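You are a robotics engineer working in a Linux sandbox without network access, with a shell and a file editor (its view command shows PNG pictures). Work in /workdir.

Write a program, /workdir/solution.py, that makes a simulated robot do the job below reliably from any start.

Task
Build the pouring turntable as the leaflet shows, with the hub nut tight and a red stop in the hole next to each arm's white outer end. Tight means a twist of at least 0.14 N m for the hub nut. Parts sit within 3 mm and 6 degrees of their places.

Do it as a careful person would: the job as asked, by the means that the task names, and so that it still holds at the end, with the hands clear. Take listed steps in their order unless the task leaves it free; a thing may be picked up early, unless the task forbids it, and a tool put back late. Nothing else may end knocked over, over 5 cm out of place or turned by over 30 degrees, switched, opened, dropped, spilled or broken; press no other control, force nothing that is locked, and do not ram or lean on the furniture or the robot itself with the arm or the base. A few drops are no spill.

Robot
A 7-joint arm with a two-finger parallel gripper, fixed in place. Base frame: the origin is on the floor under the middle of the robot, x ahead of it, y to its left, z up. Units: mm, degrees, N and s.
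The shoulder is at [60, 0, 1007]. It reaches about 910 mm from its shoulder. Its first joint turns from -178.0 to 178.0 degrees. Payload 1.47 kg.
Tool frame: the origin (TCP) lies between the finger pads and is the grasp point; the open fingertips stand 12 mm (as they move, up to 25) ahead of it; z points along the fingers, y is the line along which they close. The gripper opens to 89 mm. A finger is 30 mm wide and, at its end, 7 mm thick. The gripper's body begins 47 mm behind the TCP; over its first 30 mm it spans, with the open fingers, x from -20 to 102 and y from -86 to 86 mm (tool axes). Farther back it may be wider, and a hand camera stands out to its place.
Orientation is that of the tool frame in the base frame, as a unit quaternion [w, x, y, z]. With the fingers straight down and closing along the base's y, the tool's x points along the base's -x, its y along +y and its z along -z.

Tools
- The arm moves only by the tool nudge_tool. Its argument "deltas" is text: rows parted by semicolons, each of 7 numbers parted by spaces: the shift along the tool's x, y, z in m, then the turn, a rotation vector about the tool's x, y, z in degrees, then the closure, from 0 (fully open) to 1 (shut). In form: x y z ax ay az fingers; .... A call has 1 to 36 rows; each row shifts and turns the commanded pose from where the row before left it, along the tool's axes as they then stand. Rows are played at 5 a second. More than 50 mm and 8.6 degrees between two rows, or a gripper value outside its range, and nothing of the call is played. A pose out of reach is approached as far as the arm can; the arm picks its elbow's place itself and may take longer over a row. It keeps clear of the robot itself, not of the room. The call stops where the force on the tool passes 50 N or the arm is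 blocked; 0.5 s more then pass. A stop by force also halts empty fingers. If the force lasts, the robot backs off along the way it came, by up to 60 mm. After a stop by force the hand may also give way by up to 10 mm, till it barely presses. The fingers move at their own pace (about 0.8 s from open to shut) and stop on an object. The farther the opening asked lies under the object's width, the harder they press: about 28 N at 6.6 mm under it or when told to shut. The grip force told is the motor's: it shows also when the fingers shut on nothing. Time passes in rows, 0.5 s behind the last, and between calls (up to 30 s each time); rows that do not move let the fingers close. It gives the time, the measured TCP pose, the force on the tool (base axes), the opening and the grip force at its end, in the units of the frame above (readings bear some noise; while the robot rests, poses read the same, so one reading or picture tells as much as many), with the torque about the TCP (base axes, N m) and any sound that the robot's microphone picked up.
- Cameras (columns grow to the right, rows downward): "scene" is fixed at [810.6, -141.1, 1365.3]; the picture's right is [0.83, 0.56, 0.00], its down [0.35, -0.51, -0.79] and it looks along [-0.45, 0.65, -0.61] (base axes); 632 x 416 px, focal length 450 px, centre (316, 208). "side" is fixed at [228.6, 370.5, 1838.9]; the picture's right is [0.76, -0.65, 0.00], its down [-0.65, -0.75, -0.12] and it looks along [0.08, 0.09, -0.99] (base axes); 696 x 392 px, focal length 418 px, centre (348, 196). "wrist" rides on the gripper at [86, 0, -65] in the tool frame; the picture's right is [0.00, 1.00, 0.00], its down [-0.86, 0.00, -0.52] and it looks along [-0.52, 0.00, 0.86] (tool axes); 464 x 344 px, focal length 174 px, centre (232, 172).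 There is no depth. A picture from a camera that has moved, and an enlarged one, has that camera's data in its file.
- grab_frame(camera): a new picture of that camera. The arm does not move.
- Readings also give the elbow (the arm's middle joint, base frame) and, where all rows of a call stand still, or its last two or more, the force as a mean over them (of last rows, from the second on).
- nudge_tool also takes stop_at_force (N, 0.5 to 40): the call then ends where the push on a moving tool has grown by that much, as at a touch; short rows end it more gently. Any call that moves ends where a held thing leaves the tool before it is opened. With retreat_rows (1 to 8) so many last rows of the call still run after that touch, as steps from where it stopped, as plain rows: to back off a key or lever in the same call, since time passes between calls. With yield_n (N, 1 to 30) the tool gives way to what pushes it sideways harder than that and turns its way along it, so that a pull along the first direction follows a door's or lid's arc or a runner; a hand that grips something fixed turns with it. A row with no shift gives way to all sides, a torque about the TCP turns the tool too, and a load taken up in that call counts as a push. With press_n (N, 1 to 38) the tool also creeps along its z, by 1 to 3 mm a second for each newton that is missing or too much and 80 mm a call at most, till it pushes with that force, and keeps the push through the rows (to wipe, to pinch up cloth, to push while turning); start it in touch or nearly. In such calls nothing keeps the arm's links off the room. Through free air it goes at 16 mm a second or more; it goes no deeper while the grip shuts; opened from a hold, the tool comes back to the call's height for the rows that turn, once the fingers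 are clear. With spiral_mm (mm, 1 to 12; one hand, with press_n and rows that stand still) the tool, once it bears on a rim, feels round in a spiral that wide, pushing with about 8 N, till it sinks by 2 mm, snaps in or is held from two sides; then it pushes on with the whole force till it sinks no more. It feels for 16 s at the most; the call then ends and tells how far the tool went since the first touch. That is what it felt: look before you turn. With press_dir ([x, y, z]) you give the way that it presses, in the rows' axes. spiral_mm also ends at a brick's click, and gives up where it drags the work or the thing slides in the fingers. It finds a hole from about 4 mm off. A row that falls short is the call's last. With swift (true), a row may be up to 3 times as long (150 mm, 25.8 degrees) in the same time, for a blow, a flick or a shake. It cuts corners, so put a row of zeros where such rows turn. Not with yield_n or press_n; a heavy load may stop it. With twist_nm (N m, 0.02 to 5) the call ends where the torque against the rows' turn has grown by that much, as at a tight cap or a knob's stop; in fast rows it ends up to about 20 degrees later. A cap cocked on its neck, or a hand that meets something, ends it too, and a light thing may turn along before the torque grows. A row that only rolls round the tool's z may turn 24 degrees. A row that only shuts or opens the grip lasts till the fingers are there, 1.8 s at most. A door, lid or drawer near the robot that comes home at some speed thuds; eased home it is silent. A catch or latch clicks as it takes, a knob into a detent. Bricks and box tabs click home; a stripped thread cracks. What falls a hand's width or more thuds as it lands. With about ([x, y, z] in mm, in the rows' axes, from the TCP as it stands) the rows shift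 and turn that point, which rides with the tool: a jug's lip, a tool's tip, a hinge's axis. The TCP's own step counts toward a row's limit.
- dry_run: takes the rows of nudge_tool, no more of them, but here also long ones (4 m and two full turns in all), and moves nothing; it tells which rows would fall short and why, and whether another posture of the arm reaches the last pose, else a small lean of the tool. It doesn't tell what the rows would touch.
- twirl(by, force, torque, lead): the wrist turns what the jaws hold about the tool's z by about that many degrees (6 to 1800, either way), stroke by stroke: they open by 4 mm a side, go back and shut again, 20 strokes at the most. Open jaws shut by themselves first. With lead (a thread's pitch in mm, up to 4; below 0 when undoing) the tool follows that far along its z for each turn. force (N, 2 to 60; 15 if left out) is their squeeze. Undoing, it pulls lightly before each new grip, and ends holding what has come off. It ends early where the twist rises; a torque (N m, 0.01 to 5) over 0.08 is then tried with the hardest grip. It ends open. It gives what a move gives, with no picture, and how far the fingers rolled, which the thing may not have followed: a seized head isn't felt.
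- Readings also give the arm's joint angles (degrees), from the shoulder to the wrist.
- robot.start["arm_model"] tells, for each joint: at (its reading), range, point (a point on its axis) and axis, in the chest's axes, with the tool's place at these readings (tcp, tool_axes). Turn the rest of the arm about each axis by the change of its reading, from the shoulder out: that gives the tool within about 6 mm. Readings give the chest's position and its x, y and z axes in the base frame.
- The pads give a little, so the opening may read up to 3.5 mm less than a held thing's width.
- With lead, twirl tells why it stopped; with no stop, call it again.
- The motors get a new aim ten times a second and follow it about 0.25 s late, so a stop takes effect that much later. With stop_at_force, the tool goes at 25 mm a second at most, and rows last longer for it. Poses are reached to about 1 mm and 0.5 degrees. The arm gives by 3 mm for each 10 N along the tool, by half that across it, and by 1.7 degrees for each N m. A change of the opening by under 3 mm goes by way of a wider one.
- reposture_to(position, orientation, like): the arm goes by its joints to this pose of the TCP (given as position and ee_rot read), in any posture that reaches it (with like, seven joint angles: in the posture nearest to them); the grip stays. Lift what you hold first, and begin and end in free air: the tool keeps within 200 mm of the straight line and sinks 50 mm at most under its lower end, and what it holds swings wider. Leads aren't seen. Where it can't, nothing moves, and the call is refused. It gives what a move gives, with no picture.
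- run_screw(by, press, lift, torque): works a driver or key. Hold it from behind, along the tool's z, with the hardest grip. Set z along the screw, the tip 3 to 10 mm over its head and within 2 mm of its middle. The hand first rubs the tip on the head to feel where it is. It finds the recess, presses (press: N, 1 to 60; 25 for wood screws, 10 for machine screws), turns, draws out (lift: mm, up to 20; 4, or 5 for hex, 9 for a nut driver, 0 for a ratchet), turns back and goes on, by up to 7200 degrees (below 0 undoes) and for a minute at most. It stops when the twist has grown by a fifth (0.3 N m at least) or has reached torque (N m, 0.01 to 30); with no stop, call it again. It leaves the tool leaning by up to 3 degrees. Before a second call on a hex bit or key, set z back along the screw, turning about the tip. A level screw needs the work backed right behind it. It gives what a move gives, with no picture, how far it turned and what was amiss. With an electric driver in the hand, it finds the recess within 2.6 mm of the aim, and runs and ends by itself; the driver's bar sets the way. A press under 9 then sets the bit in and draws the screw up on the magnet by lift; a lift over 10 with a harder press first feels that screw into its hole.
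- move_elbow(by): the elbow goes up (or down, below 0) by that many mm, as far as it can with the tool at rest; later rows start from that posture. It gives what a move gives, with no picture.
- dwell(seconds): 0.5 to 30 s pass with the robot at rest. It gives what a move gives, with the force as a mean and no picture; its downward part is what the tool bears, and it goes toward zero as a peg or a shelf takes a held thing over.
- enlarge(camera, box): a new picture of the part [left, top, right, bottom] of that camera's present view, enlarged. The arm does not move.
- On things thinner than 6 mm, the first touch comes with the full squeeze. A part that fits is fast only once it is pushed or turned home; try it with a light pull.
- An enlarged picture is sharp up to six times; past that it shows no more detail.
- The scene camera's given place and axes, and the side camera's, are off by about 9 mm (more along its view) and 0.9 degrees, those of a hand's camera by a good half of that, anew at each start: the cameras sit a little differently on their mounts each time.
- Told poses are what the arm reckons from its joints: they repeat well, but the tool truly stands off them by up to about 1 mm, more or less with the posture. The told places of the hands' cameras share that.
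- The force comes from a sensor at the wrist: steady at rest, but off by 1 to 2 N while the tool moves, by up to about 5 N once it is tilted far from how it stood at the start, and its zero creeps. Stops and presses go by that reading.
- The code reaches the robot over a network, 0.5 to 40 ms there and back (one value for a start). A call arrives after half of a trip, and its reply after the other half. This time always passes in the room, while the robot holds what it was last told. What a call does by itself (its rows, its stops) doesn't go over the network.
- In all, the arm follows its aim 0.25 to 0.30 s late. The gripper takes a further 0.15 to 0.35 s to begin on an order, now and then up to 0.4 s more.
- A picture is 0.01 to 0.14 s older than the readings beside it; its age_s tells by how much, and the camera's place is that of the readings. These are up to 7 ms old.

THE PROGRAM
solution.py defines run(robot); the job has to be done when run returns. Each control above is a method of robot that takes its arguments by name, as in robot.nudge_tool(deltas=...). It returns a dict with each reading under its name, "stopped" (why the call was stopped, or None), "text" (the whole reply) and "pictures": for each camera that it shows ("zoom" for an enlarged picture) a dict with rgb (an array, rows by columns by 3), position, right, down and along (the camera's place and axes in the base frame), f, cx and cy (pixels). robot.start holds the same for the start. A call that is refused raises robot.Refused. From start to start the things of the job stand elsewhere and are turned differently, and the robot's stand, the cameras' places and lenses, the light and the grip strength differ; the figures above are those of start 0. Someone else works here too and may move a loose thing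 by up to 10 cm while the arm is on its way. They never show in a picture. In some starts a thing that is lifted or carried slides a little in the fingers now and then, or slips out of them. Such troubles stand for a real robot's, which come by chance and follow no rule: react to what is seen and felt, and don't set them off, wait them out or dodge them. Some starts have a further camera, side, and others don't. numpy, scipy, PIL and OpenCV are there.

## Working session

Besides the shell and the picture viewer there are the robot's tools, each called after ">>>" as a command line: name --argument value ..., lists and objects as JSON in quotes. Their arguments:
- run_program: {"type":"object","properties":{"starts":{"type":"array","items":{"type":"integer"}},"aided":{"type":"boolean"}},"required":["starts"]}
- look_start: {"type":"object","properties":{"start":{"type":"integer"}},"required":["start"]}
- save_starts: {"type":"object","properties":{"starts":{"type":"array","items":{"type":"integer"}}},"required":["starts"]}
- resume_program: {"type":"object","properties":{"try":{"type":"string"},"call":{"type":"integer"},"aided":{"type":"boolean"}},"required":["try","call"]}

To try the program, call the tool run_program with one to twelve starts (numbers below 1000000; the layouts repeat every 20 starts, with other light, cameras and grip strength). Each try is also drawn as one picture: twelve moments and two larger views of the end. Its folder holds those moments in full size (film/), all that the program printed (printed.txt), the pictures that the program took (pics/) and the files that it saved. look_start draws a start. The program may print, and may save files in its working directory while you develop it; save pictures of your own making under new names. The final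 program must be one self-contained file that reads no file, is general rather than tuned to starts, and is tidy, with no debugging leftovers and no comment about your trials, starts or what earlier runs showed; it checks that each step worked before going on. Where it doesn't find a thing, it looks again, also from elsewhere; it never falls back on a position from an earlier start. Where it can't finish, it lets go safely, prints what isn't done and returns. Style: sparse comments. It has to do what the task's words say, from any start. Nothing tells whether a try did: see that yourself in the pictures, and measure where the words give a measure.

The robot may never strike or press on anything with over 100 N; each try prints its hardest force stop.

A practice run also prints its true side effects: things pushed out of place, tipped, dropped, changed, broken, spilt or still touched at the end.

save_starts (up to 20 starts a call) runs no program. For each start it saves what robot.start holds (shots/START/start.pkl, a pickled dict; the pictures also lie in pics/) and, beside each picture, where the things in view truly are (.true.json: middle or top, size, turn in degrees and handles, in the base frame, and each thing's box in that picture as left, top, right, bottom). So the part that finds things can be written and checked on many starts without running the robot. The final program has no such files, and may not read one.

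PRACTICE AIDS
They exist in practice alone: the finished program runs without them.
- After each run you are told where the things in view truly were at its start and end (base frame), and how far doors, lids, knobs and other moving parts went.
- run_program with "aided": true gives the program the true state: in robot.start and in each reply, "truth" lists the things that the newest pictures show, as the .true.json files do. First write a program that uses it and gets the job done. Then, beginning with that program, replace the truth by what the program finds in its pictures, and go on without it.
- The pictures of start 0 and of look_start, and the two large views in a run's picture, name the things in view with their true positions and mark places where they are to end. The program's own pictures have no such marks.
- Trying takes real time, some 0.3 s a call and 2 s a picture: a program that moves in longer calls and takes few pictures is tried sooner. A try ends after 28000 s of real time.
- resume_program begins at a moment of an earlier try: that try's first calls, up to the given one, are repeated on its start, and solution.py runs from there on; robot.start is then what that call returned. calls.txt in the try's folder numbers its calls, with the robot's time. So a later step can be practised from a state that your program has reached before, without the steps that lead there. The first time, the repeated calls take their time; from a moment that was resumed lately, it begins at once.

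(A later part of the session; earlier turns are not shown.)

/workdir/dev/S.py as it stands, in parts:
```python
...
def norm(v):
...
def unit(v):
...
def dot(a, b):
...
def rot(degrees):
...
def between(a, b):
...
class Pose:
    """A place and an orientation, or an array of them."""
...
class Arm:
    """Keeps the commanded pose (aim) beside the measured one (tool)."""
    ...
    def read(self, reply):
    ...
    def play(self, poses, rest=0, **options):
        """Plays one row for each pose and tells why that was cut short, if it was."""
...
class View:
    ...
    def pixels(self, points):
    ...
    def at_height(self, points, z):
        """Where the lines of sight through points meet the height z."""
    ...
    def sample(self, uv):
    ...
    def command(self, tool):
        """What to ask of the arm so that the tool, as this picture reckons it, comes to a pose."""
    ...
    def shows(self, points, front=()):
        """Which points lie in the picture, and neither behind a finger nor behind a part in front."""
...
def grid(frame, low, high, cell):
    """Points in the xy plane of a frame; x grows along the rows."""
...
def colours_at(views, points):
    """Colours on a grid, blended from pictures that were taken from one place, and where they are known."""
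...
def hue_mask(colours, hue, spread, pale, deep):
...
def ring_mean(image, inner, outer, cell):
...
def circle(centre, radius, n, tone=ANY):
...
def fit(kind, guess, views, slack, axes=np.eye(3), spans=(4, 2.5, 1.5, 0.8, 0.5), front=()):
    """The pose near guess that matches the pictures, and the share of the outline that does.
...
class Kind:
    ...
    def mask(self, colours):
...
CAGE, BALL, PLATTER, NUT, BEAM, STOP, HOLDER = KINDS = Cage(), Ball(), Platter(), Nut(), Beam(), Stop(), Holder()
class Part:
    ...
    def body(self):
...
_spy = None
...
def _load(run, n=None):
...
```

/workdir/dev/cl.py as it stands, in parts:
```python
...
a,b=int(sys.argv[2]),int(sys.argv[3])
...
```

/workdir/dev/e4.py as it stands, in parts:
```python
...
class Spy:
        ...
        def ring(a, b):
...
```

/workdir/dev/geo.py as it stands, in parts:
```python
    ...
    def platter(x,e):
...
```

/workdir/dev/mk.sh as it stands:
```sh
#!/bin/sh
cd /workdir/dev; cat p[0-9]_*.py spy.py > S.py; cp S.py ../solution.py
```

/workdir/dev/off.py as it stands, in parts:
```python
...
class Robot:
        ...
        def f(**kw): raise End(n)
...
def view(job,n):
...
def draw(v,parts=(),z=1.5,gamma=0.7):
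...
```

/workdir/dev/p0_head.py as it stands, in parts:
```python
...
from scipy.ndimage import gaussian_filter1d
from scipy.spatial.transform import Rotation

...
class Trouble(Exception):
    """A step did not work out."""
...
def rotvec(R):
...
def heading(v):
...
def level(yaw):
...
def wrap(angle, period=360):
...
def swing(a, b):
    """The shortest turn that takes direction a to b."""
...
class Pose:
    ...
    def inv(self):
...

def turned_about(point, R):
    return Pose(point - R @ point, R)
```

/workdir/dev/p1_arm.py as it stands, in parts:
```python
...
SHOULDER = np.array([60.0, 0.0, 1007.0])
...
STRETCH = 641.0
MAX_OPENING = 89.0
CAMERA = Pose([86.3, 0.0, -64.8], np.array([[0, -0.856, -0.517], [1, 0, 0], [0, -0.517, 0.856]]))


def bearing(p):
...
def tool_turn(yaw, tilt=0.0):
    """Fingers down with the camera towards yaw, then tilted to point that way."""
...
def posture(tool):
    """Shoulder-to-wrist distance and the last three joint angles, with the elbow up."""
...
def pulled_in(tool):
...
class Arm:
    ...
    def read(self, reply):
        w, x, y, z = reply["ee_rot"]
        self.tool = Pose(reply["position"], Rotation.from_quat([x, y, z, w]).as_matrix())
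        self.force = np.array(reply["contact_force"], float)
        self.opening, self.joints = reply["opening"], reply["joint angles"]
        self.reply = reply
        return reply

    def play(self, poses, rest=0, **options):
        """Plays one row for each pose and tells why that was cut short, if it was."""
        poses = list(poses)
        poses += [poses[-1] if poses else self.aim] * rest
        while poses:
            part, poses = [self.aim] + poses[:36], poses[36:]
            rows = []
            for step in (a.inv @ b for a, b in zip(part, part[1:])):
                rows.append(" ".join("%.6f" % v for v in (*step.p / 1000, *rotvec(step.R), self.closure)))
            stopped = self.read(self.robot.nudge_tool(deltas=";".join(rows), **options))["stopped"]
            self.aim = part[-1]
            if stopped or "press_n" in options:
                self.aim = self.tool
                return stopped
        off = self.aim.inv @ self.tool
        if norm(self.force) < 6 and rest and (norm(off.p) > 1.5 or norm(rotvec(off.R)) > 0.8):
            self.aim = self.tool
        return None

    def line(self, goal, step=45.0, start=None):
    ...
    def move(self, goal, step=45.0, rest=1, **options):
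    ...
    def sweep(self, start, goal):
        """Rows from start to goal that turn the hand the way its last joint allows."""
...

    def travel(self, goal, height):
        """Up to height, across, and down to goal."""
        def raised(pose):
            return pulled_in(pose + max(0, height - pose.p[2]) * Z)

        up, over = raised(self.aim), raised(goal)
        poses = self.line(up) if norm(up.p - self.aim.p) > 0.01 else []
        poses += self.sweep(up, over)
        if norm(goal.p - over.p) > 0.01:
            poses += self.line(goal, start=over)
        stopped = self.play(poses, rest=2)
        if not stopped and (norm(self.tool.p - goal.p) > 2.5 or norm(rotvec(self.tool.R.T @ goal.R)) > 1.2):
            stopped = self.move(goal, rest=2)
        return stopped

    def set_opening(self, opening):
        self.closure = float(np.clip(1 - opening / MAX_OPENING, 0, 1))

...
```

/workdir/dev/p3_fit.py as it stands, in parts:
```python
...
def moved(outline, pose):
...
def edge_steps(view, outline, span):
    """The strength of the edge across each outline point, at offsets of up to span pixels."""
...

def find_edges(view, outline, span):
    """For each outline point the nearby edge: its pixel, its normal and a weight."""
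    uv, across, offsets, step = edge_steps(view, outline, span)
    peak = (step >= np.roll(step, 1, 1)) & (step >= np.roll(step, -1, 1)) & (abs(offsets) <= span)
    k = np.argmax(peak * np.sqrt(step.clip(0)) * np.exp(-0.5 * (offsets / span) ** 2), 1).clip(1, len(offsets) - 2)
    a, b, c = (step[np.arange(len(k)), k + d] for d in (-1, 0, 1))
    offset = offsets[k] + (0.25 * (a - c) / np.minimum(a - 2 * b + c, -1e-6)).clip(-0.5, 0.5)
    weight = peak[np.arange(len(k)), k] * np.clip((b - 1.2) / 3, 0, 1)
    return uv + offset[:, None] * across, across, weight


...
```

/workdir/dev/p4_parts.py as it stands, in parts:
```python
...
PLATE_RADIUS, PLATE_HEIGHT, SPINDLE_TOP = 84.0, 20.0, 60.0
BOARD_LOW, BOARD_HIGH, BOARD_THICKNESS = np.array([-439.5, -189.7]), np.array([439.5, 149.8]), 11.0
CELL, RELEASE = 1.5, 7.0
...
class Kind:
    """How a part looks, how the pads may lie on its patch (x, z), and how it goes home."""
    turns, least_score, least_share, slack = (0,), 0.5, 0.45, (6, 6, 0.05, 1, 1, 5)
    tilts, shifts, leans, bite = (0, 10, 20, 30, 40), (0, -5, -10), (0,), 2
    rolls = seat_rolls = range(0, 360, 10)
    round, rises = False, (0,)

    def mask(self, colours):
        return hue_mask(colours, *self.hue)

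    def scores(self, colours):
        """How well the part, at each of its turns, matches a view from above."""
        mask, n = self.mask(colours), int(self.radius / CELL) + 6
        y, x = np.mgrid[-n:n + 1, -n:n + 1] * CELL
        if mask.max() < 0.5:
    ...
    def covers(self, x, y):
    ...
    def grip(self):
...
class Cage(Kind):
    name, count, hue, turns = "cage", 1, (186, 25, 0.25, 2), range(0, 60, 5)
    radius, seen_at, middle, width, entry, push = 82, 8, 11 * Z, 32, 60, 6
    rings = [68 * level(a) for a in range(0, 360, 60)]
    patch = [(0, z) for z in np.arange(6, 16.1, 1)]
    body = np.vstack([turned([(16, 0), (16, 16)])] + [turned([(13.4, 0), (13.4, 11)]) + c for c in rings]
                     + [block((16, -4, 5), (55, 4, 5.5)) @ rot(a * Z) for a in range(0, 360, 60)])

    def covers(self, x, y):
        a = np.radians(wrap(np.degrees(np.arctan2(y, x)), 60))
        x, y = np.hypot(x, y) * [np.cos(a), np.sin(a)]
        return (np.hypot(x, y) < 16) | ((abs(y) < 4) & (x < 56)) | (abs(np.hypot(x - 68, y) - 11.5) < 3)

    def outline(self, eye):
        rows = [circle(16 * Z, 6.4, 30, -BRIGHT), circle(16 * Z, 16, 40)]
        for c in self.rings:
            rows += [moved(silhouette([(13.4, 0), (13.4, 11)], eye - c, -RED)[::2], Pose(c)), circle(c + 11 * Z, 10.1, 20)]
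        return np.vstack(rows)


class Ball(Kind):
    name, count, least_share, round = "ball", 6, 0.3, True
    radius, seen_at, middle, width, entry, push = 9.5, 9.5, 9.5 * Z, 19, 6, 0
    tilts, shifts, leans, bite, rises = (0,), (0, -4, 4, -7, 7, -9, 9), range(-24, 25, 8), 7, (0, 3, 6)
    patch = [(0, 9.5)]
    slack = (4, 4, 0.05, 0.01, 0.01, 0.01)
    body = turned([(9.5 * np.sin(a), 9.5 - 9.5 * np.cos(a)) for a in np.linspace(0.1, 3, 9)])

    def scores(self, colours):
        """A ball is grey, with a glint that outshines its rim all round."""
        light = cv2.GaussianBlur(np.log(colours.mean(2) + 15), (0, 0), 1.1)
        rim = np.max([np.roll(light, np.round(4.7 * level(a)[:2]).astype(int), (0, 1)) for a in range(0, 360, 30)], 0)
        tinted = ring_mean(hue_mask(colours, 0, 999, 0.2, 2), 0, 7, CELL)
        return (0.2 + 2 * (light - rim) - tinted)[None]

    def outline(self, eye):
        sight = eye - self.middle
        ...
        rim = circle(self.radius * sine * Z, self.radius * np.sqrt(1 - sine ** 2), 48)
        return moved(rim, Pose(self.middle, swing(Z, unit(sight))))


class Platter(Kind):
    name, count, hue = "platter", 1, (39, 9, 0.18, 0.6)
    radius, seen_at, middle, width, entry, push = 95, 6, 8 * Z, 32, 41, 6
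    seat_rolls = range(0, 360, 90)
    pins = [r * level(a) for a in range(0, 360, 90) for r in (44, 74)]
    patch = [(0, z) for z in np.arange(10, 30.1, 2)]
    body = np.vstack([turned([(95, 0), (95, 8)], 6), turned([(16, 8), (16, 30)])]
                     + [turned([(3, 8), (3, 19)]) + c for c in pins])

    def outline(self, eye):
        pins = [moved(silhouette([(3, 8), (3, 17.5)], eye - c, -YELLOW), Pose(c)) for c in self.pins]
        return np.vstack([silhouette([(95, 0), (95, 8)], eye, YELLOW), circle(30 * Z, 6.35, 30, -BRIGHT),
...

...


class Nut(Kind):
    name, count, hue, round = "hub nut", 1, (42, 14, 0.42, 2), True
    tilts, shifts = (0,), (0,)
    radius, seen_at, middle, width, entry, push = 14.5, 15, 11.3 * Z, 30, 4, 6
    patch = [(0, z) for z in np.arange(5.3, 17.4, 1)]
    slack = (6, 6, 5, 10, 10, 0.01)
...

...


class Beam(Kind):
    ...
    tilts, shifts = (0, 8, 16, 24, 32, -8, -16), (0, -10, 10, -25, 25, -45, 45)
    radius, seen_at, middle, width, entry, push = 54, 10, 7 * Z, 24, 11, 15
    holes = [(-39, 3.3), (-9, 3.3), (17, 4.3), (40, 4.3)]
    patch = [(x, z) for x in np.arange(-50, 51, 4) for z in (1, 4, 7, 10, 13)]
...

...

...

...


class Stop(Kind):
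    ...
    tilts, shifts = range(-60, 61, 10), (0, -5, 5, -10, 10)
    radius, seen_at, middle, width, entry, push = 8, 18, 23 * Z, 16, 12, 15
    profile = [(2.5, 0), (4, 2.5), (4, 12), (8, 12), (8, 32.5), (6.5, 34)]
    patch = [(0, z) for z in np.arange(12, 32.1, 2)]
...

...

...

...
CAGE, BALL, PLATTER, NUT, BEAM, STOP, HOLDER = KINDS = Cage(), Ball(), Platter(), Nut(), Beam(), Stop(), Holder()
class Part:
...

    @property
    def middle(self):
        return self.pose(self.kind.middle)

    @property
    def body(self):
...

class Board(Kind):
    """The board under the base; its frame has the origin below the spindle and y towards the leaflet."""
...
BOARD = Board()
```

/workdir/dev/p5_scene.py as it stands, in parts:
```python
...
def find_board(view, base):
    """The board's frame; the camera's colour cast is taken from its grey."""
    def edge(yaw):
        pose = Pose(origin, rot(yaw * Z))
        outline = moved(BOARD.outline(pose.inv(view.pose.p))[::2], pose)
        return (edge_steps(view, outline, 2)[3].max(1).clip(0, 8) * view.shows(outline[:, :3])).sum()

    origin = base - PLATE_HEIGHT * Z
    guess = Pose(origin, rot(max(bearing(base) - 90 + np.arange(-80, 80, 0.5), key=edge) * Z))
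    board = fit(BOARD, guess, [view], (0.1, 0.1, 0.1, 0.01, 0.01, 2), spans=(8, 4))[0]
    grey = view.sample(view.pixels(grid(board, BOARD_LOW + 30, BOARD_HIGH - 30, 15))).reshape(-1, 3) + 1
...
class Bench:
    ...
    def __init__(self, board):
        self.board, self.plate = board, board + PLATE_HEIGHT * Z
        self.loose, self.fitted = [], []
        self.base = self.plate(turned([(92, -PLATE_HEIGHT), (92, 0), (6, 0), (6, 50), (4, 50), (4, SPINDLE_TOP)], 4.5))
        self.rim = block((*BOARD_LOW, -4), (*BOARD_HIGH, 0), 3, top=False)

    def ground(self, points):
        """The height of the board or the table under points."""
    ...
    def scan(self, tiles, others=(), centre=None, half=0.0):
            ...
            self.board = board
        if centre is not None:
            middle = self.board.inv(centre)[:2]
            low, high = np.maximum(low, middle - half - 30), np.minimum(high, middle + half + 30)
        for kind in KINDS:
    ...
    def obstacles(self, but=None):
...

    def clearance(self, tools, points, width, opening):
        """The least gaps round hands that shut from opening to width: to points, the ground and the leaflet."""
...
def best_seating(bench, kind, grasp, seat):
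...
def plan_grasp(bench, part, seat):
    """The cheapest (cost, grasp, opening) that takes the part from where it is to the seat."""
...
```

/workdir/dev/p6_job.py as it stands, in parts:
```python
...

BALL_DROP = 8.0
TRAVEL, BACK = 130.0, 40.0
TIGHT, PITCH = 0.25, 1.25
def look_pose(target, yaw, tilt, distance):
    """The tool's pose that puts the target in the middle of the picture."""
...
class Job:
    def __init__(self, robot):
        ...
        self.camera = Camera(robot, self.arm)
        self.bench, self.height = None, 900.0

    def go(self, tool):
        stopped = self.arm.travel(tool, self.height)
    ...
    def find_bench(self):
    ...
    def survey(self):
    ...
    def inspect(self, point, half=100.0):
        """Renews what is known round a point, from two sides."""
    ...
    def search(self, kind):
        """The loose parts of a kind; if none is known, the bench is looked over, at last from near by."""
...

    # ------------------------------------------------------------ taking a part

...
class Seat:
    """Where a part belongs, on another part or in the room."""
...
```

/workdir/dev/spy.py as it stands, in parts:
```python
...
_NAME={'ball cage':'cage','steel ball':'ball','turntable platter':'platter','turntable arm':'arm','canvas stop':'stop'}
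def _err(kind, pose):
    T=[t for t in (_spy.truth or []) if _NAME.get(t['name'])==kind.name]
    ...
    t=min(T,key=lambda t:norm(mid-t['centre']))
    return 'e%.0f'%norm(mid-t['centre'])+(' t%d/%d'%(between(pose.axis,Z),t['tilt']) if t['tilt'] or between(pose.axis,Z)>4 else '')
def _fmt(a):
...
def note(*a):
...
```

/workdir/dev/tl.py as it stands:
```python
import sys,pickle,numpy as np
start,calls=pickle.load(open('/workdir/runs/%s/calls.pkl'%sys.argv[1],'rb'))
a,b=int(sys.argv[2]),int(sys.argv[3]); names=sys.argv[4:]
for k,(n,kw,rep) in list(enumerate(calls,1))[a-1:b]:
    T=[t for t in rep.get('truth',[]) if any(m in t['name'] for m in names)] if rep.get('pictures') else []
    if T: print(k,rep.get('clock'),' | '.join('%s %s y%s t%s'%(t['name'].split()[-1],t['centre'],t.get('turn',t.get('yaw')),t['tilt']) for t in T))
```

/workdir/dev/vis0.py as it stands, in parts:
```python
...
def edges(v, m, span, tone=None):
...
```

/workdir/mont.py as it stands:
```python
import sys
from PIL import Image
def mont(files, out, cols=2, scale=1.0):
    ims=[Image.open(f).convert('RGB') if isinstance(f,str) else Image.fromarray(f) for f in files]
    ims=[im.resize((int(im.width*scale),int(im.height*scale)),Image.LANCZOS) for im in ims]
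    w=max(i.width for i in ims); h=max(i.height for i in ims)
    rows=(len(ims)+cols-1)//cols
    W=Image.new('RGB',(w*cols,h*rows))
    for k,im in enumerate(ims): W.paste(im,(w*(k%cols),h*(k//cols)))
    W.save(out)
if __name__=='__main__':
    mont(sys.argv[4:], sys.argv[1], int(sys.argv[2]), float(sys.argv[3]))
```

```bash
cd /workdir/dev; cat > t5.py <<'E'
from off import *
from S import *
def covered(view, centre):
    cap = centre + BALL.body[BALL.body[:, 2] > 13]
    cap = cap[dot(unit(cap - centre - BALL.middle), unit(view.pose.p - cap)) > 0.3]
    top, foot = (norm((view.at_height(cap, centre[2] + z) - centre)[:, :2]) for z in (11, 0))
    cap = cap[(top < 12.6) & (foot > 11) & view.shows(cap)]
    if len(cap)<4: return None
    return len(cap), CAGE.mask(view.sample(view.pixels(cap)[None])).mean()
res={0:[],1:[]}
for run in ['009_start2','010_start1','010_start2','010_start8','010_start16']:
    job,F=play(run,19)
    start,calls=S._load(run); S._spy.calls=calls
    for k,(n,kw,rep) in enumerate(calls,1):
        if k<37 or not rep.get('pictures'): continue
        T=rep['truth']; c=[t for t in T if t['name']=='ball cage']; pl=[t for t in T if 'platter' in t['name']]
        if not c or (pl and norm(np.array(pl[0]['centre'])-c[0]['centre'])<150): continue
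        v=view(job,k)
        if 17<v.opening<20: continue
        pose=Pose(job.bench.plate.p,rot(c[0]['yaw']*Z))
        if norm(v.pose.p-pose.p)>330: continue
        pose,sh=fit(CAGE,pose,[v],(1.5,1.5,.3,.02,.02,1))
        for r in CAGE.rings:
            ce=pose(r); has=any(norm(np.array(t['centre'])-ce-9.5*Z)<5 for t in T if t['name']=='steel ball')
            q=covered(v,ce)
            if q: res[int(has)].append((round(float(q[1]),2),q[0],int(between(v.pose.p-ce,Z)),run[4:],k))
for h in res:
    a=sorted(res[h],reverse=bool(h)); print(h,len(a),np.percentile([x[0] for x in a],[5,50,95])); print(a[:8])
E
python3 t5.py 2>&1 | tail
```

```text
0 66 [0.2 0.7 1. ]
[(0.0, 4, 13, 'start16', 97), (0.0, 4, 14, 'start1', 71), (0.16, 10, 25, 'start1', 71), (0.22, 6, 14, 'start2', 37), (0.23, 5, 15, 'start16', 41), (0.25, 8, 22, 'start1', 37), (0.34, 12, 26, 'start1', 214), (0.42, 9, 20, 'start1', 37)]
1 44 [0.  0.  0.2]
[(0.4, 6, 17, 'start16', 99), (0.33, 6, 17, 'start2', 113), (0.18, 9, 22, 'start8', 55), (0.15, 13, 29, 'start8', 147), (0.12, 17, 34, 'start2', 55), (0.11, 16, 31, 'start2', 91), (0.1, 16, 31, 'start16', 179), (0.06, 17, 32, 'start2', 73)]
```

```bash
cd /workdir/dev; python3 - <<'E'
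s=open('t5.py').read()
a=s.index('def covered'); b=s.index('res={')
s=s[:a]+'''def covered(view, centre):
    rim = np.vstack([circle(centre + z * Z, r, 48)[:, :3] for r, z in ((12.4, 11), (11.6, 11), (10.8, 11), (10.1, 9.5))])
    sight, ball = unit(view.pose.p - rim), centre + BALL.middle - rim
    rim = rim[(norm(np.cross(sight, ball)) < 8.6) & (dot(sight, ball) > 0) & view.shows(rim)]
    if len(rim)<6: return None
    return len(rim), CAGE.mask(view.sample(view.pixels(rim)[None])).mean()
'''+s[b:]
open('t5.py','w').write(s)
E
python3 t5.py 2>&1 | tail
```

```text
0 16 [1. 1. 1.]
[(0.9, 30, 49, 'start16', 37), (0.98, 11, 38, 'start1', 37), (0.98, 13, 41, 'start2', 37), (1.0, 6, 31, 'start2', 108), (1.0, 6, 35, 'start1', 73), (1.0, 7, 31, 'start16', 99), (1.0, 8, 32, 'start8', 131), (1.0, 9, 34, 'start8', 37)]
1 27 [0. 0. 0.]
[(0.23, 7, 31, 'start16', 179), (0.0, 10, 35, 'start8', 127), (0.0, 9, 35, 'start16', 170), (0.0, 9, 34, 'start2', 55), (0.0, 9, 34, 'start16', 167), (0.0, 9, 32, 'start8', 109), (0.0, 9, 32, 'start2', 174), (0.0, 9, 32, 'start2', 73)]
```

```bash
cd /workdir/dev
python3 - <<'E'
import re
def sub(f,a,b):
    s=open(f).read(); assert s.count(a)==1,(f,a,s.count(a)); open(f,'w').write(s.replace(a,b))
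# ---- arm
sub('p1_arm.py','''            stopped = self.read(self.robot.nudge_tool(deltas=";".join(rows), **options))["stopped"]
''','''            reply = self.read(self.robot.nudge_tool(deltas=";".join(rows), **options))
            stopped = reply["stopped"] or (SHORT if SHORT in reply["text"] else None)
''')
sub('p1_arm.py','''MAX_OPENING = 89.0
''','''MAX_OPENING = 89.0
SHORT = "out of reach"
''')
s=open('p1_arm.py').read(); a=s.index('    def travel('); b=s.index('    def set_opening')
s=s[:a]+'''    def keep_posture(self, height):
        """Brings the elbow back up; if it drifts aside, the first joint runs into its end."""
        if abs(self.joints[2]) > 15:
            self.read(self.robot.move_elbow(by=200))
            self.aim = self.tool
            note("elbow", np.array(self.joints))
        if abs(self.joints[2]) > 100:
            self.move(pulled_in(self.aim + max(0, height + 90 - self.aim.p[2]) * Z))
            x, y, z, w = Rotation.from_matrix(self.tool.R).as_quat()
            like = [bearing(self.tool.p), 20, 0, 80, 0, 70, posture(self.tool)[3]]
            self.read(self.robot.reposture_to(position=self.tool.p.tolist(), orientation=[w, x, y, z],
                                              like=[float(angle) for angle in like]))
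            self.aim = self.tool
            note("REPOSTURE", np.array(self.joints))

    def travel(self, goal, height):
        """Up to height, across, and down to goal."""
        def raised(pose):
            return pulled_in(pose + max(0, height - pose.p[2]) * Z)

        for _ in range(3):
            self.keep_posture(height)
            up, over = raised(self.aim), raised(goal)
            poses = self.line(up) if norm(up.p - self.aim.p) > 0.01 else []
            poses += self.sweep(up, over)
            if norm(goal.p - over.p) > 0.01:
                poses += self.line(goal, start=over)
            stopped = self.play(poses, rest=2)
            if not stopped and not alike(self.tool, goal, 2.5, 1.2):
                stopped = self.move(goal, rest=2)
            if stopped != SHORT:
                break
        return stopped

'''+s[b:]
open('p1_arm.py','w').write(s)
sub('p1_arm.py','''        off = self.aim.inv @ self.tool
        if norm(self.force) < 6 and rest and (norm(off.p) > 1.5 or norm(rotvec(off.R)) > 0.8):
''','''        if norm(self.force) < 6 and rest and not alike(self.aim, self.tool, 1.5, 0.8):
''')
sub('p1_arm.py','''        self.reply = reply
''','')
sub('p0_head.py','''def turned_about(point, R):
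    return Pose(point - R @ point, R)
''','''def turned_about(point, R):
    return Pose(point - R @ point, R)


def alike(a, b, distance, angle):
    return norm(a.p - b.p) < distance and norm(rotvec(a.R.T @ b.R)) < angle
''')
# ---- fit
sub('p3_fit.py','''def find_edges(view''','''def edge_score(kind, pose, view):
    outline = moved(kind.outline(pose.inv(view.pose.p))[::2], pose)
    return (edge_steps(view, outline, 2)[3].max(1).clip(0, 8) * view.shows(outline[:, :3])).sum()


def best_turn(kind, pose, views, turns):
    """The pose, turned about its axis so that its outline lies on the strongest edges."""
    poses = (pose @ Pose(0 * Z, rot(turn * Z)) for turn in turns)
    return max(poses, key=lambda pose: sum(edge_score(kind, pose, view) for view in views))


def find_edges(view''')
sub('p5_scene.py','''    def edge(yaw):
        pose = Pose(origin, rot(yaw * Z))
        outline = moved(BOARD.outline(pose.inv(view.pose.p))[::2], pose)
        return (edge_steps(view, outline, 2)[3].max(1).clip(0, 8) * view.shows(outline[:, :3])).sum()

    origin = base - PLATE_HEIGHT * Z
    guess = Pose(origin, rot(max(bearing(base) - 90 + np.arange(-80, 80, 0.5), key=edge) * Z))
''','''    origin = base - PLATE_HEIGHT * Z
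    guess = best_turn(BOARD, Pose(origin), [view], bearing(base) - 90 + np.arange(-80, 80, 0.5))
''')
# ---- parts
sub('p4_parts.py','''    round, rises = False, (0,)
''','''    round, rises, drop, sink, on_spindle = False, (0,), 0.0, 2.0, False
''')
sub('p4_parts.py','''    radius, seen_at, middle, width, entry, push = 82, 8, 11 * Z, 32, 60, 6
''','''    radius, seen_at, middle, width, entry, on_spindle = 82, 8, 11 * Z, 32, 60, True
''')
sub('p4_parts.py','''    radius, seen_at, middle, width, entry, push = 9.5, 9.5, 9.5 * Z, 19, 6, 0
''','''    radius, seen_at, middle, width, entry, drop, sink = 9.5, 9.5, 9.5 * Z, 19, 6, 8.0, 0.0
''')
sub('p4_parts.py','''    radius, seen_at, middle, width, entry, push = 95, 6, 8 * Z, 32, 41, 6
''','''    radius, seen_at, middle, width, entry, on_spindle = 95, 6, 8 * Z, 32, 41, True
''')
sub('p4_parts.py','''    tilts, shifts = (0,), (0,)
    radius, seen_at, middle, width, entry, push = 14.5, 15, 11.3 * Z, 30, 4, 6
''','''    tilts, shifts, drop = (0,), (0,), 6.5
    radius, seen_at, middle, width, entry, on_spindle = 14.5, 15, 11.3 * Z, 30, 4, True
''')
sub('p4_parts.py','''    radius, seen_at, middle, width, entry, push = 54, 10, 7 * Z, 24, 11, 15
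''','''    radius, seen_at, middle, width, entry, sink = 54, 10, 7 * Z, 24, 11, 1.0
''')
sub('p4_parts.py','''    radius, seen_at, middle, width, entry, push = 8, 18, 23 * Z, 16, 12, 15
''','''    radius, seen_at, middle, width, entry, drop, sink = 8, 18, 23 * Z, 16, 10, 2.0, 0.0
''')
sub('p4_parts.py','''        return moved(rim, Pose(self.middle, swing(Z, unit(sight))))
''','''        return moved(rim, Pose(self.middle, swing(Z, unit(sight))))

    def in_ring(self, centre, views):
        """A ball in one of the cage's rings hides the far side of that ring."""
        rim = np.vstack([circle(centre + 11 * Z, r, 48)[:, :3] for r in (10.3, 11, 11.7, 12.4)])
        ball, teal = centre + self.middle - rim, []
        for view in views:
            sight = unit(view.pose.p - rim)
            behind = rim[(norm(np.cross(sight, ball)) < 8.8) & (dot(sight, ball) > 0) & view.shows(rim)]
            if len(behind):
                teal += list(CAGE.mask(view.sample(view.pixels(behind)[None]))[0])
        note("  ring", len(teal), float(np.mean(teal or [9])))
        return len(teal) > 3 and np.mean(teal) < 0.45
''')
s=open('p4_parts.py').read(); a=s.index('class Board(Kind)')
s=s[:a]+'''class Seat(Part):
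    """Where a part belongs: on the part in another seat, or on the base."""

    def __init__(self, kind, parent, offset):
        self.kind, self.parent, self.offset, self.filled = kind, parent, offset, False
        self.root = parent.root if parent else self

    @property
    def pose(self):
        return self.parent.pose @ self.offset if self.parent else self.offset

    @property
    def goal(self):
        """Where the part is let go."""
        return self.pose + self.kind.drop * Z


class Deck(Platter):
    """The platter with the arms that are on it."""

    def __init__(self, arms):
        self.arms = arms

    def outline(self, eye):
        rows = super().outline(eye)
        for arm in self.arms:
            rows = rows[~BEAM.covers(*arm.inv(rows[:, :3]).T[:2]) & (norm(rows[:, :2]) > 20)]
        return np.vstack([rows] + [moved(BEAM.outline(arm.inv(eye)), arm) for arm in self.arms])


'''+s[a:]
open('p4_parts.py','w').write(s)
# ---- scene
sub('p5_scene.py','''        self.loose, self.fitted = [], []
''','''        self.loose, self.plain = [], []
        self.cage = Seat(CAGE, None, self.plate)
        self.platter = Seat(PLATTER, None, self.plate + 2 * BALL.radius * Z)
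        arms = [Seat(BEAM, self.platter, Pose(83 * level(a) + 8 * Z, rot(a * Z))) for a in range(0, 360, 90)]
        self.seats = [self.cage, *(Seat(BALL, self.cage, Pose(ring)) for ring in CAGE.rings),
                      self.platter, Seat(NUT, self.platter, Pose(30.3 * Z)),
                      *arms, *(Seat(STOP, arm, Pose([40, 0, 2])) for arm in arms)]
''')
sub('p5_scene.py','''    def ground(self, points):''','''    @property
    def fitted(self):
        return [seat for seat in self.seats if seat.filled]

    def ground(self, points):''')
sub('p5_scene.py','''        if centre is not None:
            middle = self.board.inv(centre)[:2]
''','''        if centre is None:
            points = grid(self.board, BOARD_LOW, BOARD_HIGH, 2)
            tinted = ring_mean(hue_mask(colours_at(tiles, points)[0], 0, 999, 0.16, 2), 0, 25, 2)
            self.plain = points[20:-19:10, 20:-19:10][tinted[20:-19:10, 20:-19:10] < 0.02]
        else:
            middle = self.board.inv(centre)[:2]
''')
sub('p5_scene.py','''    def clearance(self''','''    def parking(self, part):
        """A free, flat place in easy reach where a part can be set down and gripped anew."""
        if part.kind in (CAGE, PLATTER) or not len(self.plain):
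            return part.pose
        room = cKDTree(self.obstacles(but=part)[:, :2]).query(self.plain[:, :2])[0] - part.kind.radius
        cost = abs(norm((self.plain - SHOULDER)[:, :2]) - 520) + norm(self.plain - part.middle) / 3 - 20 * room.clip(None, 45)
        return Pose(self.plain[cost.argmin()], rot(bearing(self.plain[cost.argmin()]) * Z))

    def clearance(self''')
sub('p0_head.py','''from scipy.spatial.transform''','''from scipy.spatial import cKDTree
from scipy.spatial.transform''')
s=open('p6_job.py').read()
s=s.replace('BALL_DROP = 8.0\n','')
s=s.replace('''        self.bench, self.height = None, 900.0
''','''        self.bench, self.height = None, 900.0
        self.held, self.grasp = None, None
''')
a=s.index('    # ------------------------------------------------------------ taking a part')
s=s[:a]+'''    def track(self, root, views, reach=0, front=()):
        """The pictured pose of the cage or the platter, which may have turned by up to reach."""
        arms = [seat.offset for seat in self.bench.fitted if seat.kind is BEAM]
        kind = Deck(arms) if root.kind is PLATTER else CAGE
        guess = best_turn(kind, root.pose, views, np.arange(-reach, reach + 1))
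        pose, share = fit(kind, guess, views, (1.5, 1.5, 0.3, 0.02, 0.02, 3), front=front)
        note("track", kind.name, share, pose.p - root.pose.p, rotvec(pose.R @ root.pose.R.T)[2], _err(root.kind, pose, True), views[0])
        if share < 0.4:
            return root.pose
        root.offset = Pose(root.offset.p, rot(heading(pose.R[:, 0]) * Z))
        return pose

    # ------------------------------------------------------------ taking a part

    def choose(self, seats):
        """A part, freshly measured, with a seat that it can be brought to; the farthest seats go first."""
        kind = seats[0].kind
        parts = sorted(self.search(kind), key=lambda p: -p.share)
        if not parts:
            raise Missing("no loose %s was found" % kind.name)
        for seat in sorted(seats, key=lambda seat: -norm((seat.pose.p - SHOULDER)[:2])):
            cost, part = np.inf, None
            for other in parts:
                if cost > 1.2:
                    cost, part = min((cost, part), (plan_grasp(self.bench, other, seat.goal)[0], other), key=lambda c: c[0])
            if part:
                break
        else:
            part = parts[0]
        self.inspect(part.middle, max(100, kind.radius + 40))
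        parts = [p for p in self.bench.loose if p.kind is kind and p.share > kind.least_share
                 and norm((p.middle - part.middle)[:2]) < 25]
        if not parts:
            raise Trouble("the %s is no longer there" % kind.name)
        return min(parts, key=lambda p: norm(p.middle - part.middle)), seat

    def take(self, part, goal):
        """Grips a part so that it can be brought to goal, and lifts it; False if there is no such grasp."""
        arm, kind = self.arm, part.kind
        cost, grasp, opening = plan_grasp(self.bench, part, goal)
        if grasp is None:
            return False
        note("plan", kind.name, cost, opening, grasp.inv(kind.grip), between(grasp.axis, -Z), posture(part.pose @ grasp))
        arm.set_opening(opening)
        self.go(part.pose @ grasp @ Pose(-BACK * Z))
        view = self.camera.take(part.middle, kind.radius + 14)
        pose, share = fit(kind, part.pose, [view], np.array(kind.slack) * [0.4, 0.4, 0.05, 0.1, 0.1, 0.5])
        note("pregrasp", kind.name, share, pose.p - part.pose.p, rotvec(pose.R @ part.pose.R.T), view)
        if share < 0.7 * kind.least_share or norm(pose(kind.middle) - part.middle) > 5:
            raise Trouble("the %s has moved" % kind.name)
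        tool = view.command(pose @ grasp)
        arm.move(tool @ Pose(-0.75 * BACK * Z))
        arm.move(tool, step=4, stop_at_force=5)
        if not alike(arm.tool, tool, 3, 3):
            arm.move(tool @ Pose(-BACK * Z))
            raise Trouble("the fingers met something by the %s" % kind.name)
        arm.grip(0)
        note("gripped", arm.opening, arm.force)
        self.bench.loose.remove(part)
        if kind is BALL:
            grasp = turned_about(kind.middle, tool_turn(0) @ grasp.R.T) @ grasp
        self.held, self.grasp = part, grasp
        if not self.holds():
            self.let_go()
            raise Trouble("the grip missed the %s" % kind.name)
        if arm.move(arm.aim + 25 * Z, step=8, rest=0):
            raise Trouble("the %s did not come up" % kind.name)
        return True

    def holds(self):
        return self.held is not None and -5 < self.arm.opening - self.held.kind.width < 2.5

    def let_go(self):
        self.arm.grip(self.held.kind.width + RELEASE)
        self.held = None
        self.arm.move(self.arm.aim + BACK * Z, step=10, rest=2)

    def park(self):
        """Sets the held part down."""
        part = self.held
        goal = best_seating(self.bench, part.kind, self.grasp, self.bench.parking(part))
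        tool = (goal or part.pose) @ self.grasp
        note("PARK", tool.p)
        self.go(tool + 25 * Z)
        self.arm.move(tool + -8 * Z, step=2.5, stop_at_force=3)
        self.bench.loose.append(Part(part.kind, self.arm.tool @ self.grasp.inv))
        self.let_go()

    # ------------------------------------------------------------ fitting it

    def in_hand(self):
        """Renews the grasp from a picture of the held part, and gives that picture."""
        kind, grasp = self.held.kind, self.grasp
        view = self.camera.take((self.arm.tool @ grasp.inv)(kind.middle), kind.radius + 14)
        slack = (4, 0.4, 4, 1, 8, 1) if kind is not BALL else (4, 0.4, 4, 0.01, 0.01, 0.01)
        pose, share = max((fit(kind, view.tool @ grasp.inv, [view], slack, view.tool.R, spans)
                           for spans in ((2, 1, 0.5, 0.3), (8, 5, 3, 2, 1, 0.5, 0.3))), key=lambda f: f[1])
        note("inhand", kind.name, share, (view.tool.inv @ pose)(kind.middle) - grasp.inv(kind.middle), rotvec(view.tool.R.T @ pose.R @ grasp.R), view)
        if share < 0.8 * kind.least_share or not self.holds():
            raise Trouble("the %s has slipped in the fingers" % kind.name)
        self.grasp = pose.inv @ view.tool
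        return view

    def line_up(self, seat):
        """Holds the part over its seat; gives the tool's pose that seats it."""
        arm, kind = self.arm, seat.kind
        for _ in range(4):
            goal = best_seating(self.bench, kind, self.grasp, seat.goal)
            if goal is None:
                break
            hover = goal @ self.grasp + (kind.entry + 14) * Z
            if alike(hover, arm.aim, 20, 12):
                arm.move(hover, step=8, rest=2)
            else:
                self.go(hover)
            goal = seat.parent.pose.inv @ goal if seat.parent else goal
            view = self.in_hand()
            if seat.parent:
                goal = self.find_parent(seat, [Part(kind, view.tool @ self.grasp.inv)]) @ goal
            tool = view.command(goal @ self.grasp)
            if kind is NUT and (between(tool.axis, -Z) > 3 or norm(self.grasp.p[:2]) > 2.5):
                break
            if alike(tool + (arm.aim.p - tool.p) * Z, arm.aim, 4, 3):
                return tool
        raise Trouble("the %s cannot be seated as it is held" % kind.name)

    def find_parent(self, seat, front):
        """The pose of the part that bears a seat, from a new picture."""
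        if seat.kind is not STOP:
            return self.track(seat.root, [self.camera.take(seat.pose.p, 110)], 0, front)
        view, near = self.camera.take(seat.pose.p, 45), seat.parent.pose
        pose, share = fit(BEAM, near, [view], (1.5, 1.5, 0.3, 0.02, 0.02, 3), front=front)
        note("  arm", share, pose.p - near.p, rotvec(pose.R @ near.R.T)[2], view)
        if share < BEAM.least_share:
            raise Trouble("an arm is not where it was")
        return pose

    def lower(self, kind, tool):
        """Feels the part down into its seat, and tells whether it got there."""
        arm = self.arm
        arm.move(tool + (kind.entry + 4) * Z, step=8, rest=2)
        for attempt in range(3):
            stopped = arm.move(tool + -kind.sink * Z, step=2.5, rest=0, stop_at_force=3)
            note("lower", arm.tool.p - tool.p, arm.force, (stopped or "")[:30])
            if not kind.on_spindle or (arm.tool.p[2] - tool.p[2] < 3 and (attempt or kind is not NUT)):
                break
            arm.play([], rest=3, press_n=10, press_dir=(-tool.R[2]).tolist(), spiral_mm=4)
            note("spiral", arm.tool.p - tool.p, arm.force)
            tool = Pose([*arm.tool.p[:2], tool.p[2]], tool.R)
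        return alike(arm.tool, tool, 3.5, 3)

    def insert(self, seat):
        for shift in 1.7 * np.array([0 * Z, 0 * Z, Y, -Y, X, -X]):
            if self.lower(seat.kind, self.line_up(seat) + seat.pose.R @ shift):
                break
            note("MISS")
        else:
            raise Trouble("the %s does not go into its seat" % seat.kind.name)
        if seat.parent is None:
            seat.offset = Pose(seat.offset.p, rot(heading((self.arm.tool @ self.grasp.inv).R[:, 0]) * Z))
        if seat.kind is NUT:
            self.tighten()
        self.let_go()
        seat.filled = True
        view = self.camera.take(seat.middle, max(seat.kind.radius + 14, 60))
        if not self.sits(seat, self.track(seat.root, [view], 8), [view]):
            self.audit()

    def tighten(self):
        self.tight = False
        for _ in range(5):
            reply = self.arm.read(self.robot.twirl(by=1800, force=15, torque=TIGHT, lead=PITCH))
            self.arm.aim = self.arm.tool
            note("twirl", self.arm.tool.p, reply["text"].split("fingers rolled")[-1].replace("\\n", " "))
            if reply["stopped"]:
                self.tight = "torque" in reply["stopped"]
                break

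    # ------------------------------------------------------------ checking the work

    def sits(self, seat, root, views):
        """Whether the pictures, in which the cage or the platter has the pose root, show a part in its seat."""
        kind, near = seat.kind, root @ seat.root.pose.inv @ seat.pose
        if kind is BALL:
            return BALL.in_ring(near.p, views)
        pose, share = fit(kind, near, views, (2, 2, 2, 4, 4, 3))
        off, tilt = norm(pose(kind.middle) - near(kind.middle)), between(pose.axis, Z)
        note("  sits", kind.name, share, pose(kind.middle) - near(kind.middle), tilt, views[0])
        return share > kind.least_share and off < 3 and tilt < (7 if kind is STOP else 3.5)

    def audit(self):
        """Looks at the turntable from two sides, and renews which seats are filled."""
        bench, views = self.bench, []
        root = bench.platter if bench.platter.filled else bench.cage
        self.arm.set_opening(MAX_OPENING)
        for turn in (90, -90):
            self.go(look_pose(root.middle, bearing(root.middle) + turn, -10, 235))
            views.append(self.camera.take(root.middle, 120 if root is bench.platter else 75))
        pose = self.track(root, views, 44 if root is bench.platter else 29)
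        lost = []
        for seat in bench.seats:
            if seat.root is root:
                was, seat.filled = seat.filled, self.sits(seat, pose, views)
                lost += [seat] * (was and not seat.filled)
        note("audit", "".join("x" if s.filled else "." for s in bench.seats))
        bench.loose = [p for p in bench.loose if all(norm(p.middle - s.middle) > 8 for s in bench.fitted)]
        if lost:
            self.inspect(bench.plate.p, 140)

    def recover(self):
        """Frees the hand after a trouble."""
        if self.holds():
            self.park()
        elif self.held:
            where, self.held = self.arm.tool.p, None
            self.inspect(where, 130)

    def build(self):
        self.find_bench()
        self.survey()
        bench, troubles = self.bench, 0
        for _ in range(60):
            free = [seat for seat in bench.seats if not seat.filled]
            if not free:
                return
            seats = [seat for seat in free if seat.kind is free[0].kind]
            try:
                self.recover()
                part, seat = self.choose(seats)
                if self.take(part, seat.goal):
                    self.insert(seat)
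                elif not self.take(part, bench.parking(part)):
                    raise Trouble("there is no grasp on the %s" % part.kind.name)
                if seat.kind in (BALL, NUT, BEAM, STOP) and all(seat.filled for seat in seats):
                    self.audit()
            except (Trouble, self.robot.Refused) as trouble:
                note("TROUBLE", trouble)
                troubles += 1
                if troubles > 5 or isinstance(trouble, Missing):
                    raise


class Missing(Trouble):
    pass


def run(robot):
    job = Job(robot)
    try:
        job.build()
    except Trouble as trouble:
        print("Not done:", trouble)
'''
open('p6_job.py','w').write(s)
sub('spy.py','''def _err(kind, pose):''','''def _err(kind, pose, yaw=False):''')
sub('spy.py','''    return 'e%.0f'%norm''','''    if yaw: return 'yaw_err %.1f'%wrap(heading(pose.R[:,0])-t['yaw'],60 if kind is CAGE else 90)
    return 'e%.0f'%norm''')
E
./mk.sh; python3 -c "import S"; python3 - <<'E'
from off import *
job,F=play('010_start8',19); print(open('/tmp/off.txt').read()[:300]); print(len(job.bench.plain))
E
```

```text
Traceback (most recent call last):
  File "/workdir/dev/off.py", line 14, in play
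    try: job.build()
         ~~~~~~~~~^^
  File "/workdir/dev/S.py", line 1369, in build
    self.find_bench()
    ~~~~~~~~~~~~~~~^^
  File "/workdir/dev/S.py", line 1106, in find_bench
    self.go(look_pose(base, bearing(base) + turn, tilt, 240 + tilt))
    ~~~~~~~^^^^^^^^^^^^^^^^^^^^^^^^^^^^^^^^^^^^^^^^^^^^^^^^^^^^^^^^^
  File "/workdir/dev/S.py", line 1089, in go
    stopped = self.arm.travel(tool, self.height)
  File "/workdir/dev/S.py", line 257, in travel
    self.keep_posture(height)
    ~~~~~~~~~~~~~~~~~^^^^^^^^
  File "/workdir/dev/S.py", line 239, in keep_posture
    self.read(self.robot.move_elbow(by=200))
              ~~~~~~~~~~~~~~~~~~~~~^^^^^^^^
  File "/workdir/dev/S.py", line 1438, in call
    if n!=name: raise RuntimeError('replay differs at %d: %s / %s'%(len(s.calls)+1,n,name))
                ^^^^^^^^^^^^^^^^^^^^^^^^^^^^^^^^^^^^^^^^^^^^^^^^^^^^^^^^^^^^^^^^^^^^^^^^^^^
RuntimeError: replay differs at 10: nudge_tool / move_elbow
Traceback (most recent call last):
  File "<stdin>", line 2, in <module>
AttributeError: 'NoneType' object has no attribute 'plain'
```

```bash
cd /workdir/dev; python3 - <<'E'
from off import *
S.Arm.keep_posture=lambda s,h:None
job,F=play('010_start8',19); print(open('/tmp/off.txt').read()[:200]); b=job.bench; print(len(b.plain))
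import cv2
v=view(job,2); im=draw(v,z=2.2)
for u in (v.pixels(b.plain)+.5)*2.2: cv2.circle(im,tuple(int(k) for k in u),1,(0,255,0),-1)
for p in b.loose:
    if p.kind in (S.NUT,S.BEAM): cv2.circle(im,tuple(int(k) for k in v.pixels(b.parking(p).p)*2.2),4,(255,0,0),-1)
mont([im[100:520]],'/tmp/m.png',1)
E
cat > lg.sh <<'E'
#!/bin/sh
# lg.sh RUN [grep -v pattern]
grep -v -E "${2:-^$}" /workdir/runs/$1/log.txt | cut -c1-${3:-170}
E
chmod +x lg.sh
```

```text
 12   15 calibrated [494.6 524.2 761.6] 1.00 [ 0.8 -4.4  1.2]
 19   19 survey cage:92(e1) ball:89(e1) ball:77(e2) ball:75(e2) ball:75(e1) ball:67(e2) ball:85(e1) plat:86(e1) hub :83(t1 z0) arm:98(e1) 
289
```

View /tmp/m.png

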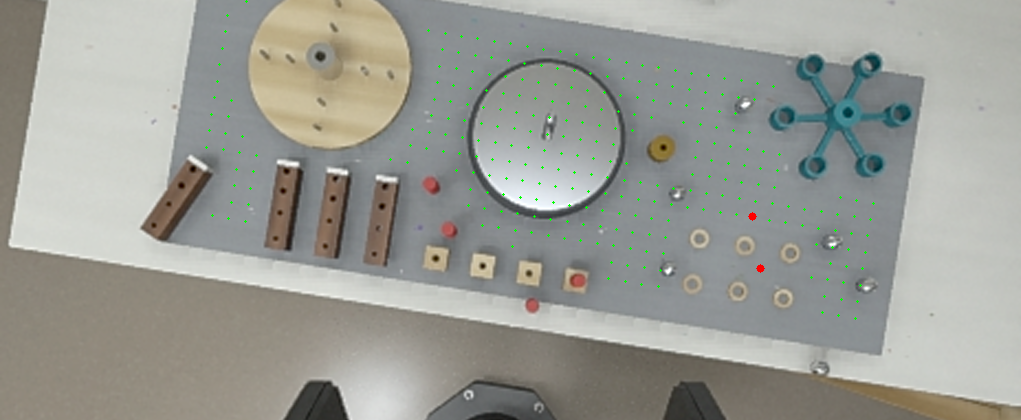

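```bash
cd /workdir/dev; cat > ed.py <<'E'
def sub(f,a,b):
    s=open(f).read(); assert s.count(a)==1,(f,a[:60],s.count(a)); open(f,'w').write(s.replace(a,b))
def cut(f,a,b,new):
    s=open(f).read(); i=s.index(a); j=s.index(b,i) if b else len(s); open(f,'w').write(s[:i]+new+s[j:])
E
python3 - <<'E'
from ed import *
sub('p5_scene.py','''            tinted = ring_mean(hue_mask(colours_at(tiles, points)[0], 0, 999, 0.16, 2), 0, 25, 2)
            self.plain = points[20:-19:10, 20:-19:10][tinted[20:-19:10, 20:-19:10] < 0.02]
''','''            self.clutter = points[ring_mean(hue_mask(colours_at(tiles, points)[0], 0, 999, 0.16, 2), 0, 12, 2) > 0.12]
''')
sub('p5_scene.py','''self.loose, self.plain = [], []''','''self.loose, self.clutter = [], self.plate.p''')
cut('p5_scene.py','''        if part.kind in (CAGE, PLATTER) or not''','''    def clearance''','''        if part.kind in (CAGE, PLATTER):
            return part.pose
        places = grid(self.board, BOARD_LOW + 20, BOARD_HIGH - 20, 10).reshape(-1, 3)
        room = cKDTree(np.vstack([self.obstacles(but=part), self.clutter])[:, :2]).query(places[:, :2])[0]
        cost = abs(norm((places - SHOULDER)[:, :2]) - 520) + norm(places - part.middle) / 3
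        place = places[np.argmin(cost - 30 * room.clip(None, max(part.kind.radius + 5, 45)))]
        return Pose(place, rot(bearing(place) * Z))

''')
E
./mk.sh; python3 - <<'E'
from off import *
S.Arm.keep_posture=lambda s,h:None
job,F=play('010_start8',19); b=job.bench
for p in b.loose:
    if p.kind in (S.NUT,S.BEAM,S.STOP): q=b.parking(p); print(p.kind.name, b.board.inv(q.p), S.plan_grasp(b,p,q)[0])
E
```

```text
hub nut [ 110.5 -109.7    0. ] 0.09463454006251511
arm [230.5  -9.7   0. ] 0.7413093155377083
arm [230.5  -9.7   0. ] 0.7451103819133377
arm [230.5  -9.7   0. ] 0.7456371198748085
arm [230.5  -9.7   0. ] 1.0937212049750948
stop [ 110.5 -109.7    0. ] 0.0203103353122951
stop [ 110.5 -109.7    0. ] 0.004958370924375885
stop [ 110.5 -109.7    0. ] 0.4760372250180371
stop [ 110.5 -109.7    0. ] 0.4931433546570652
```

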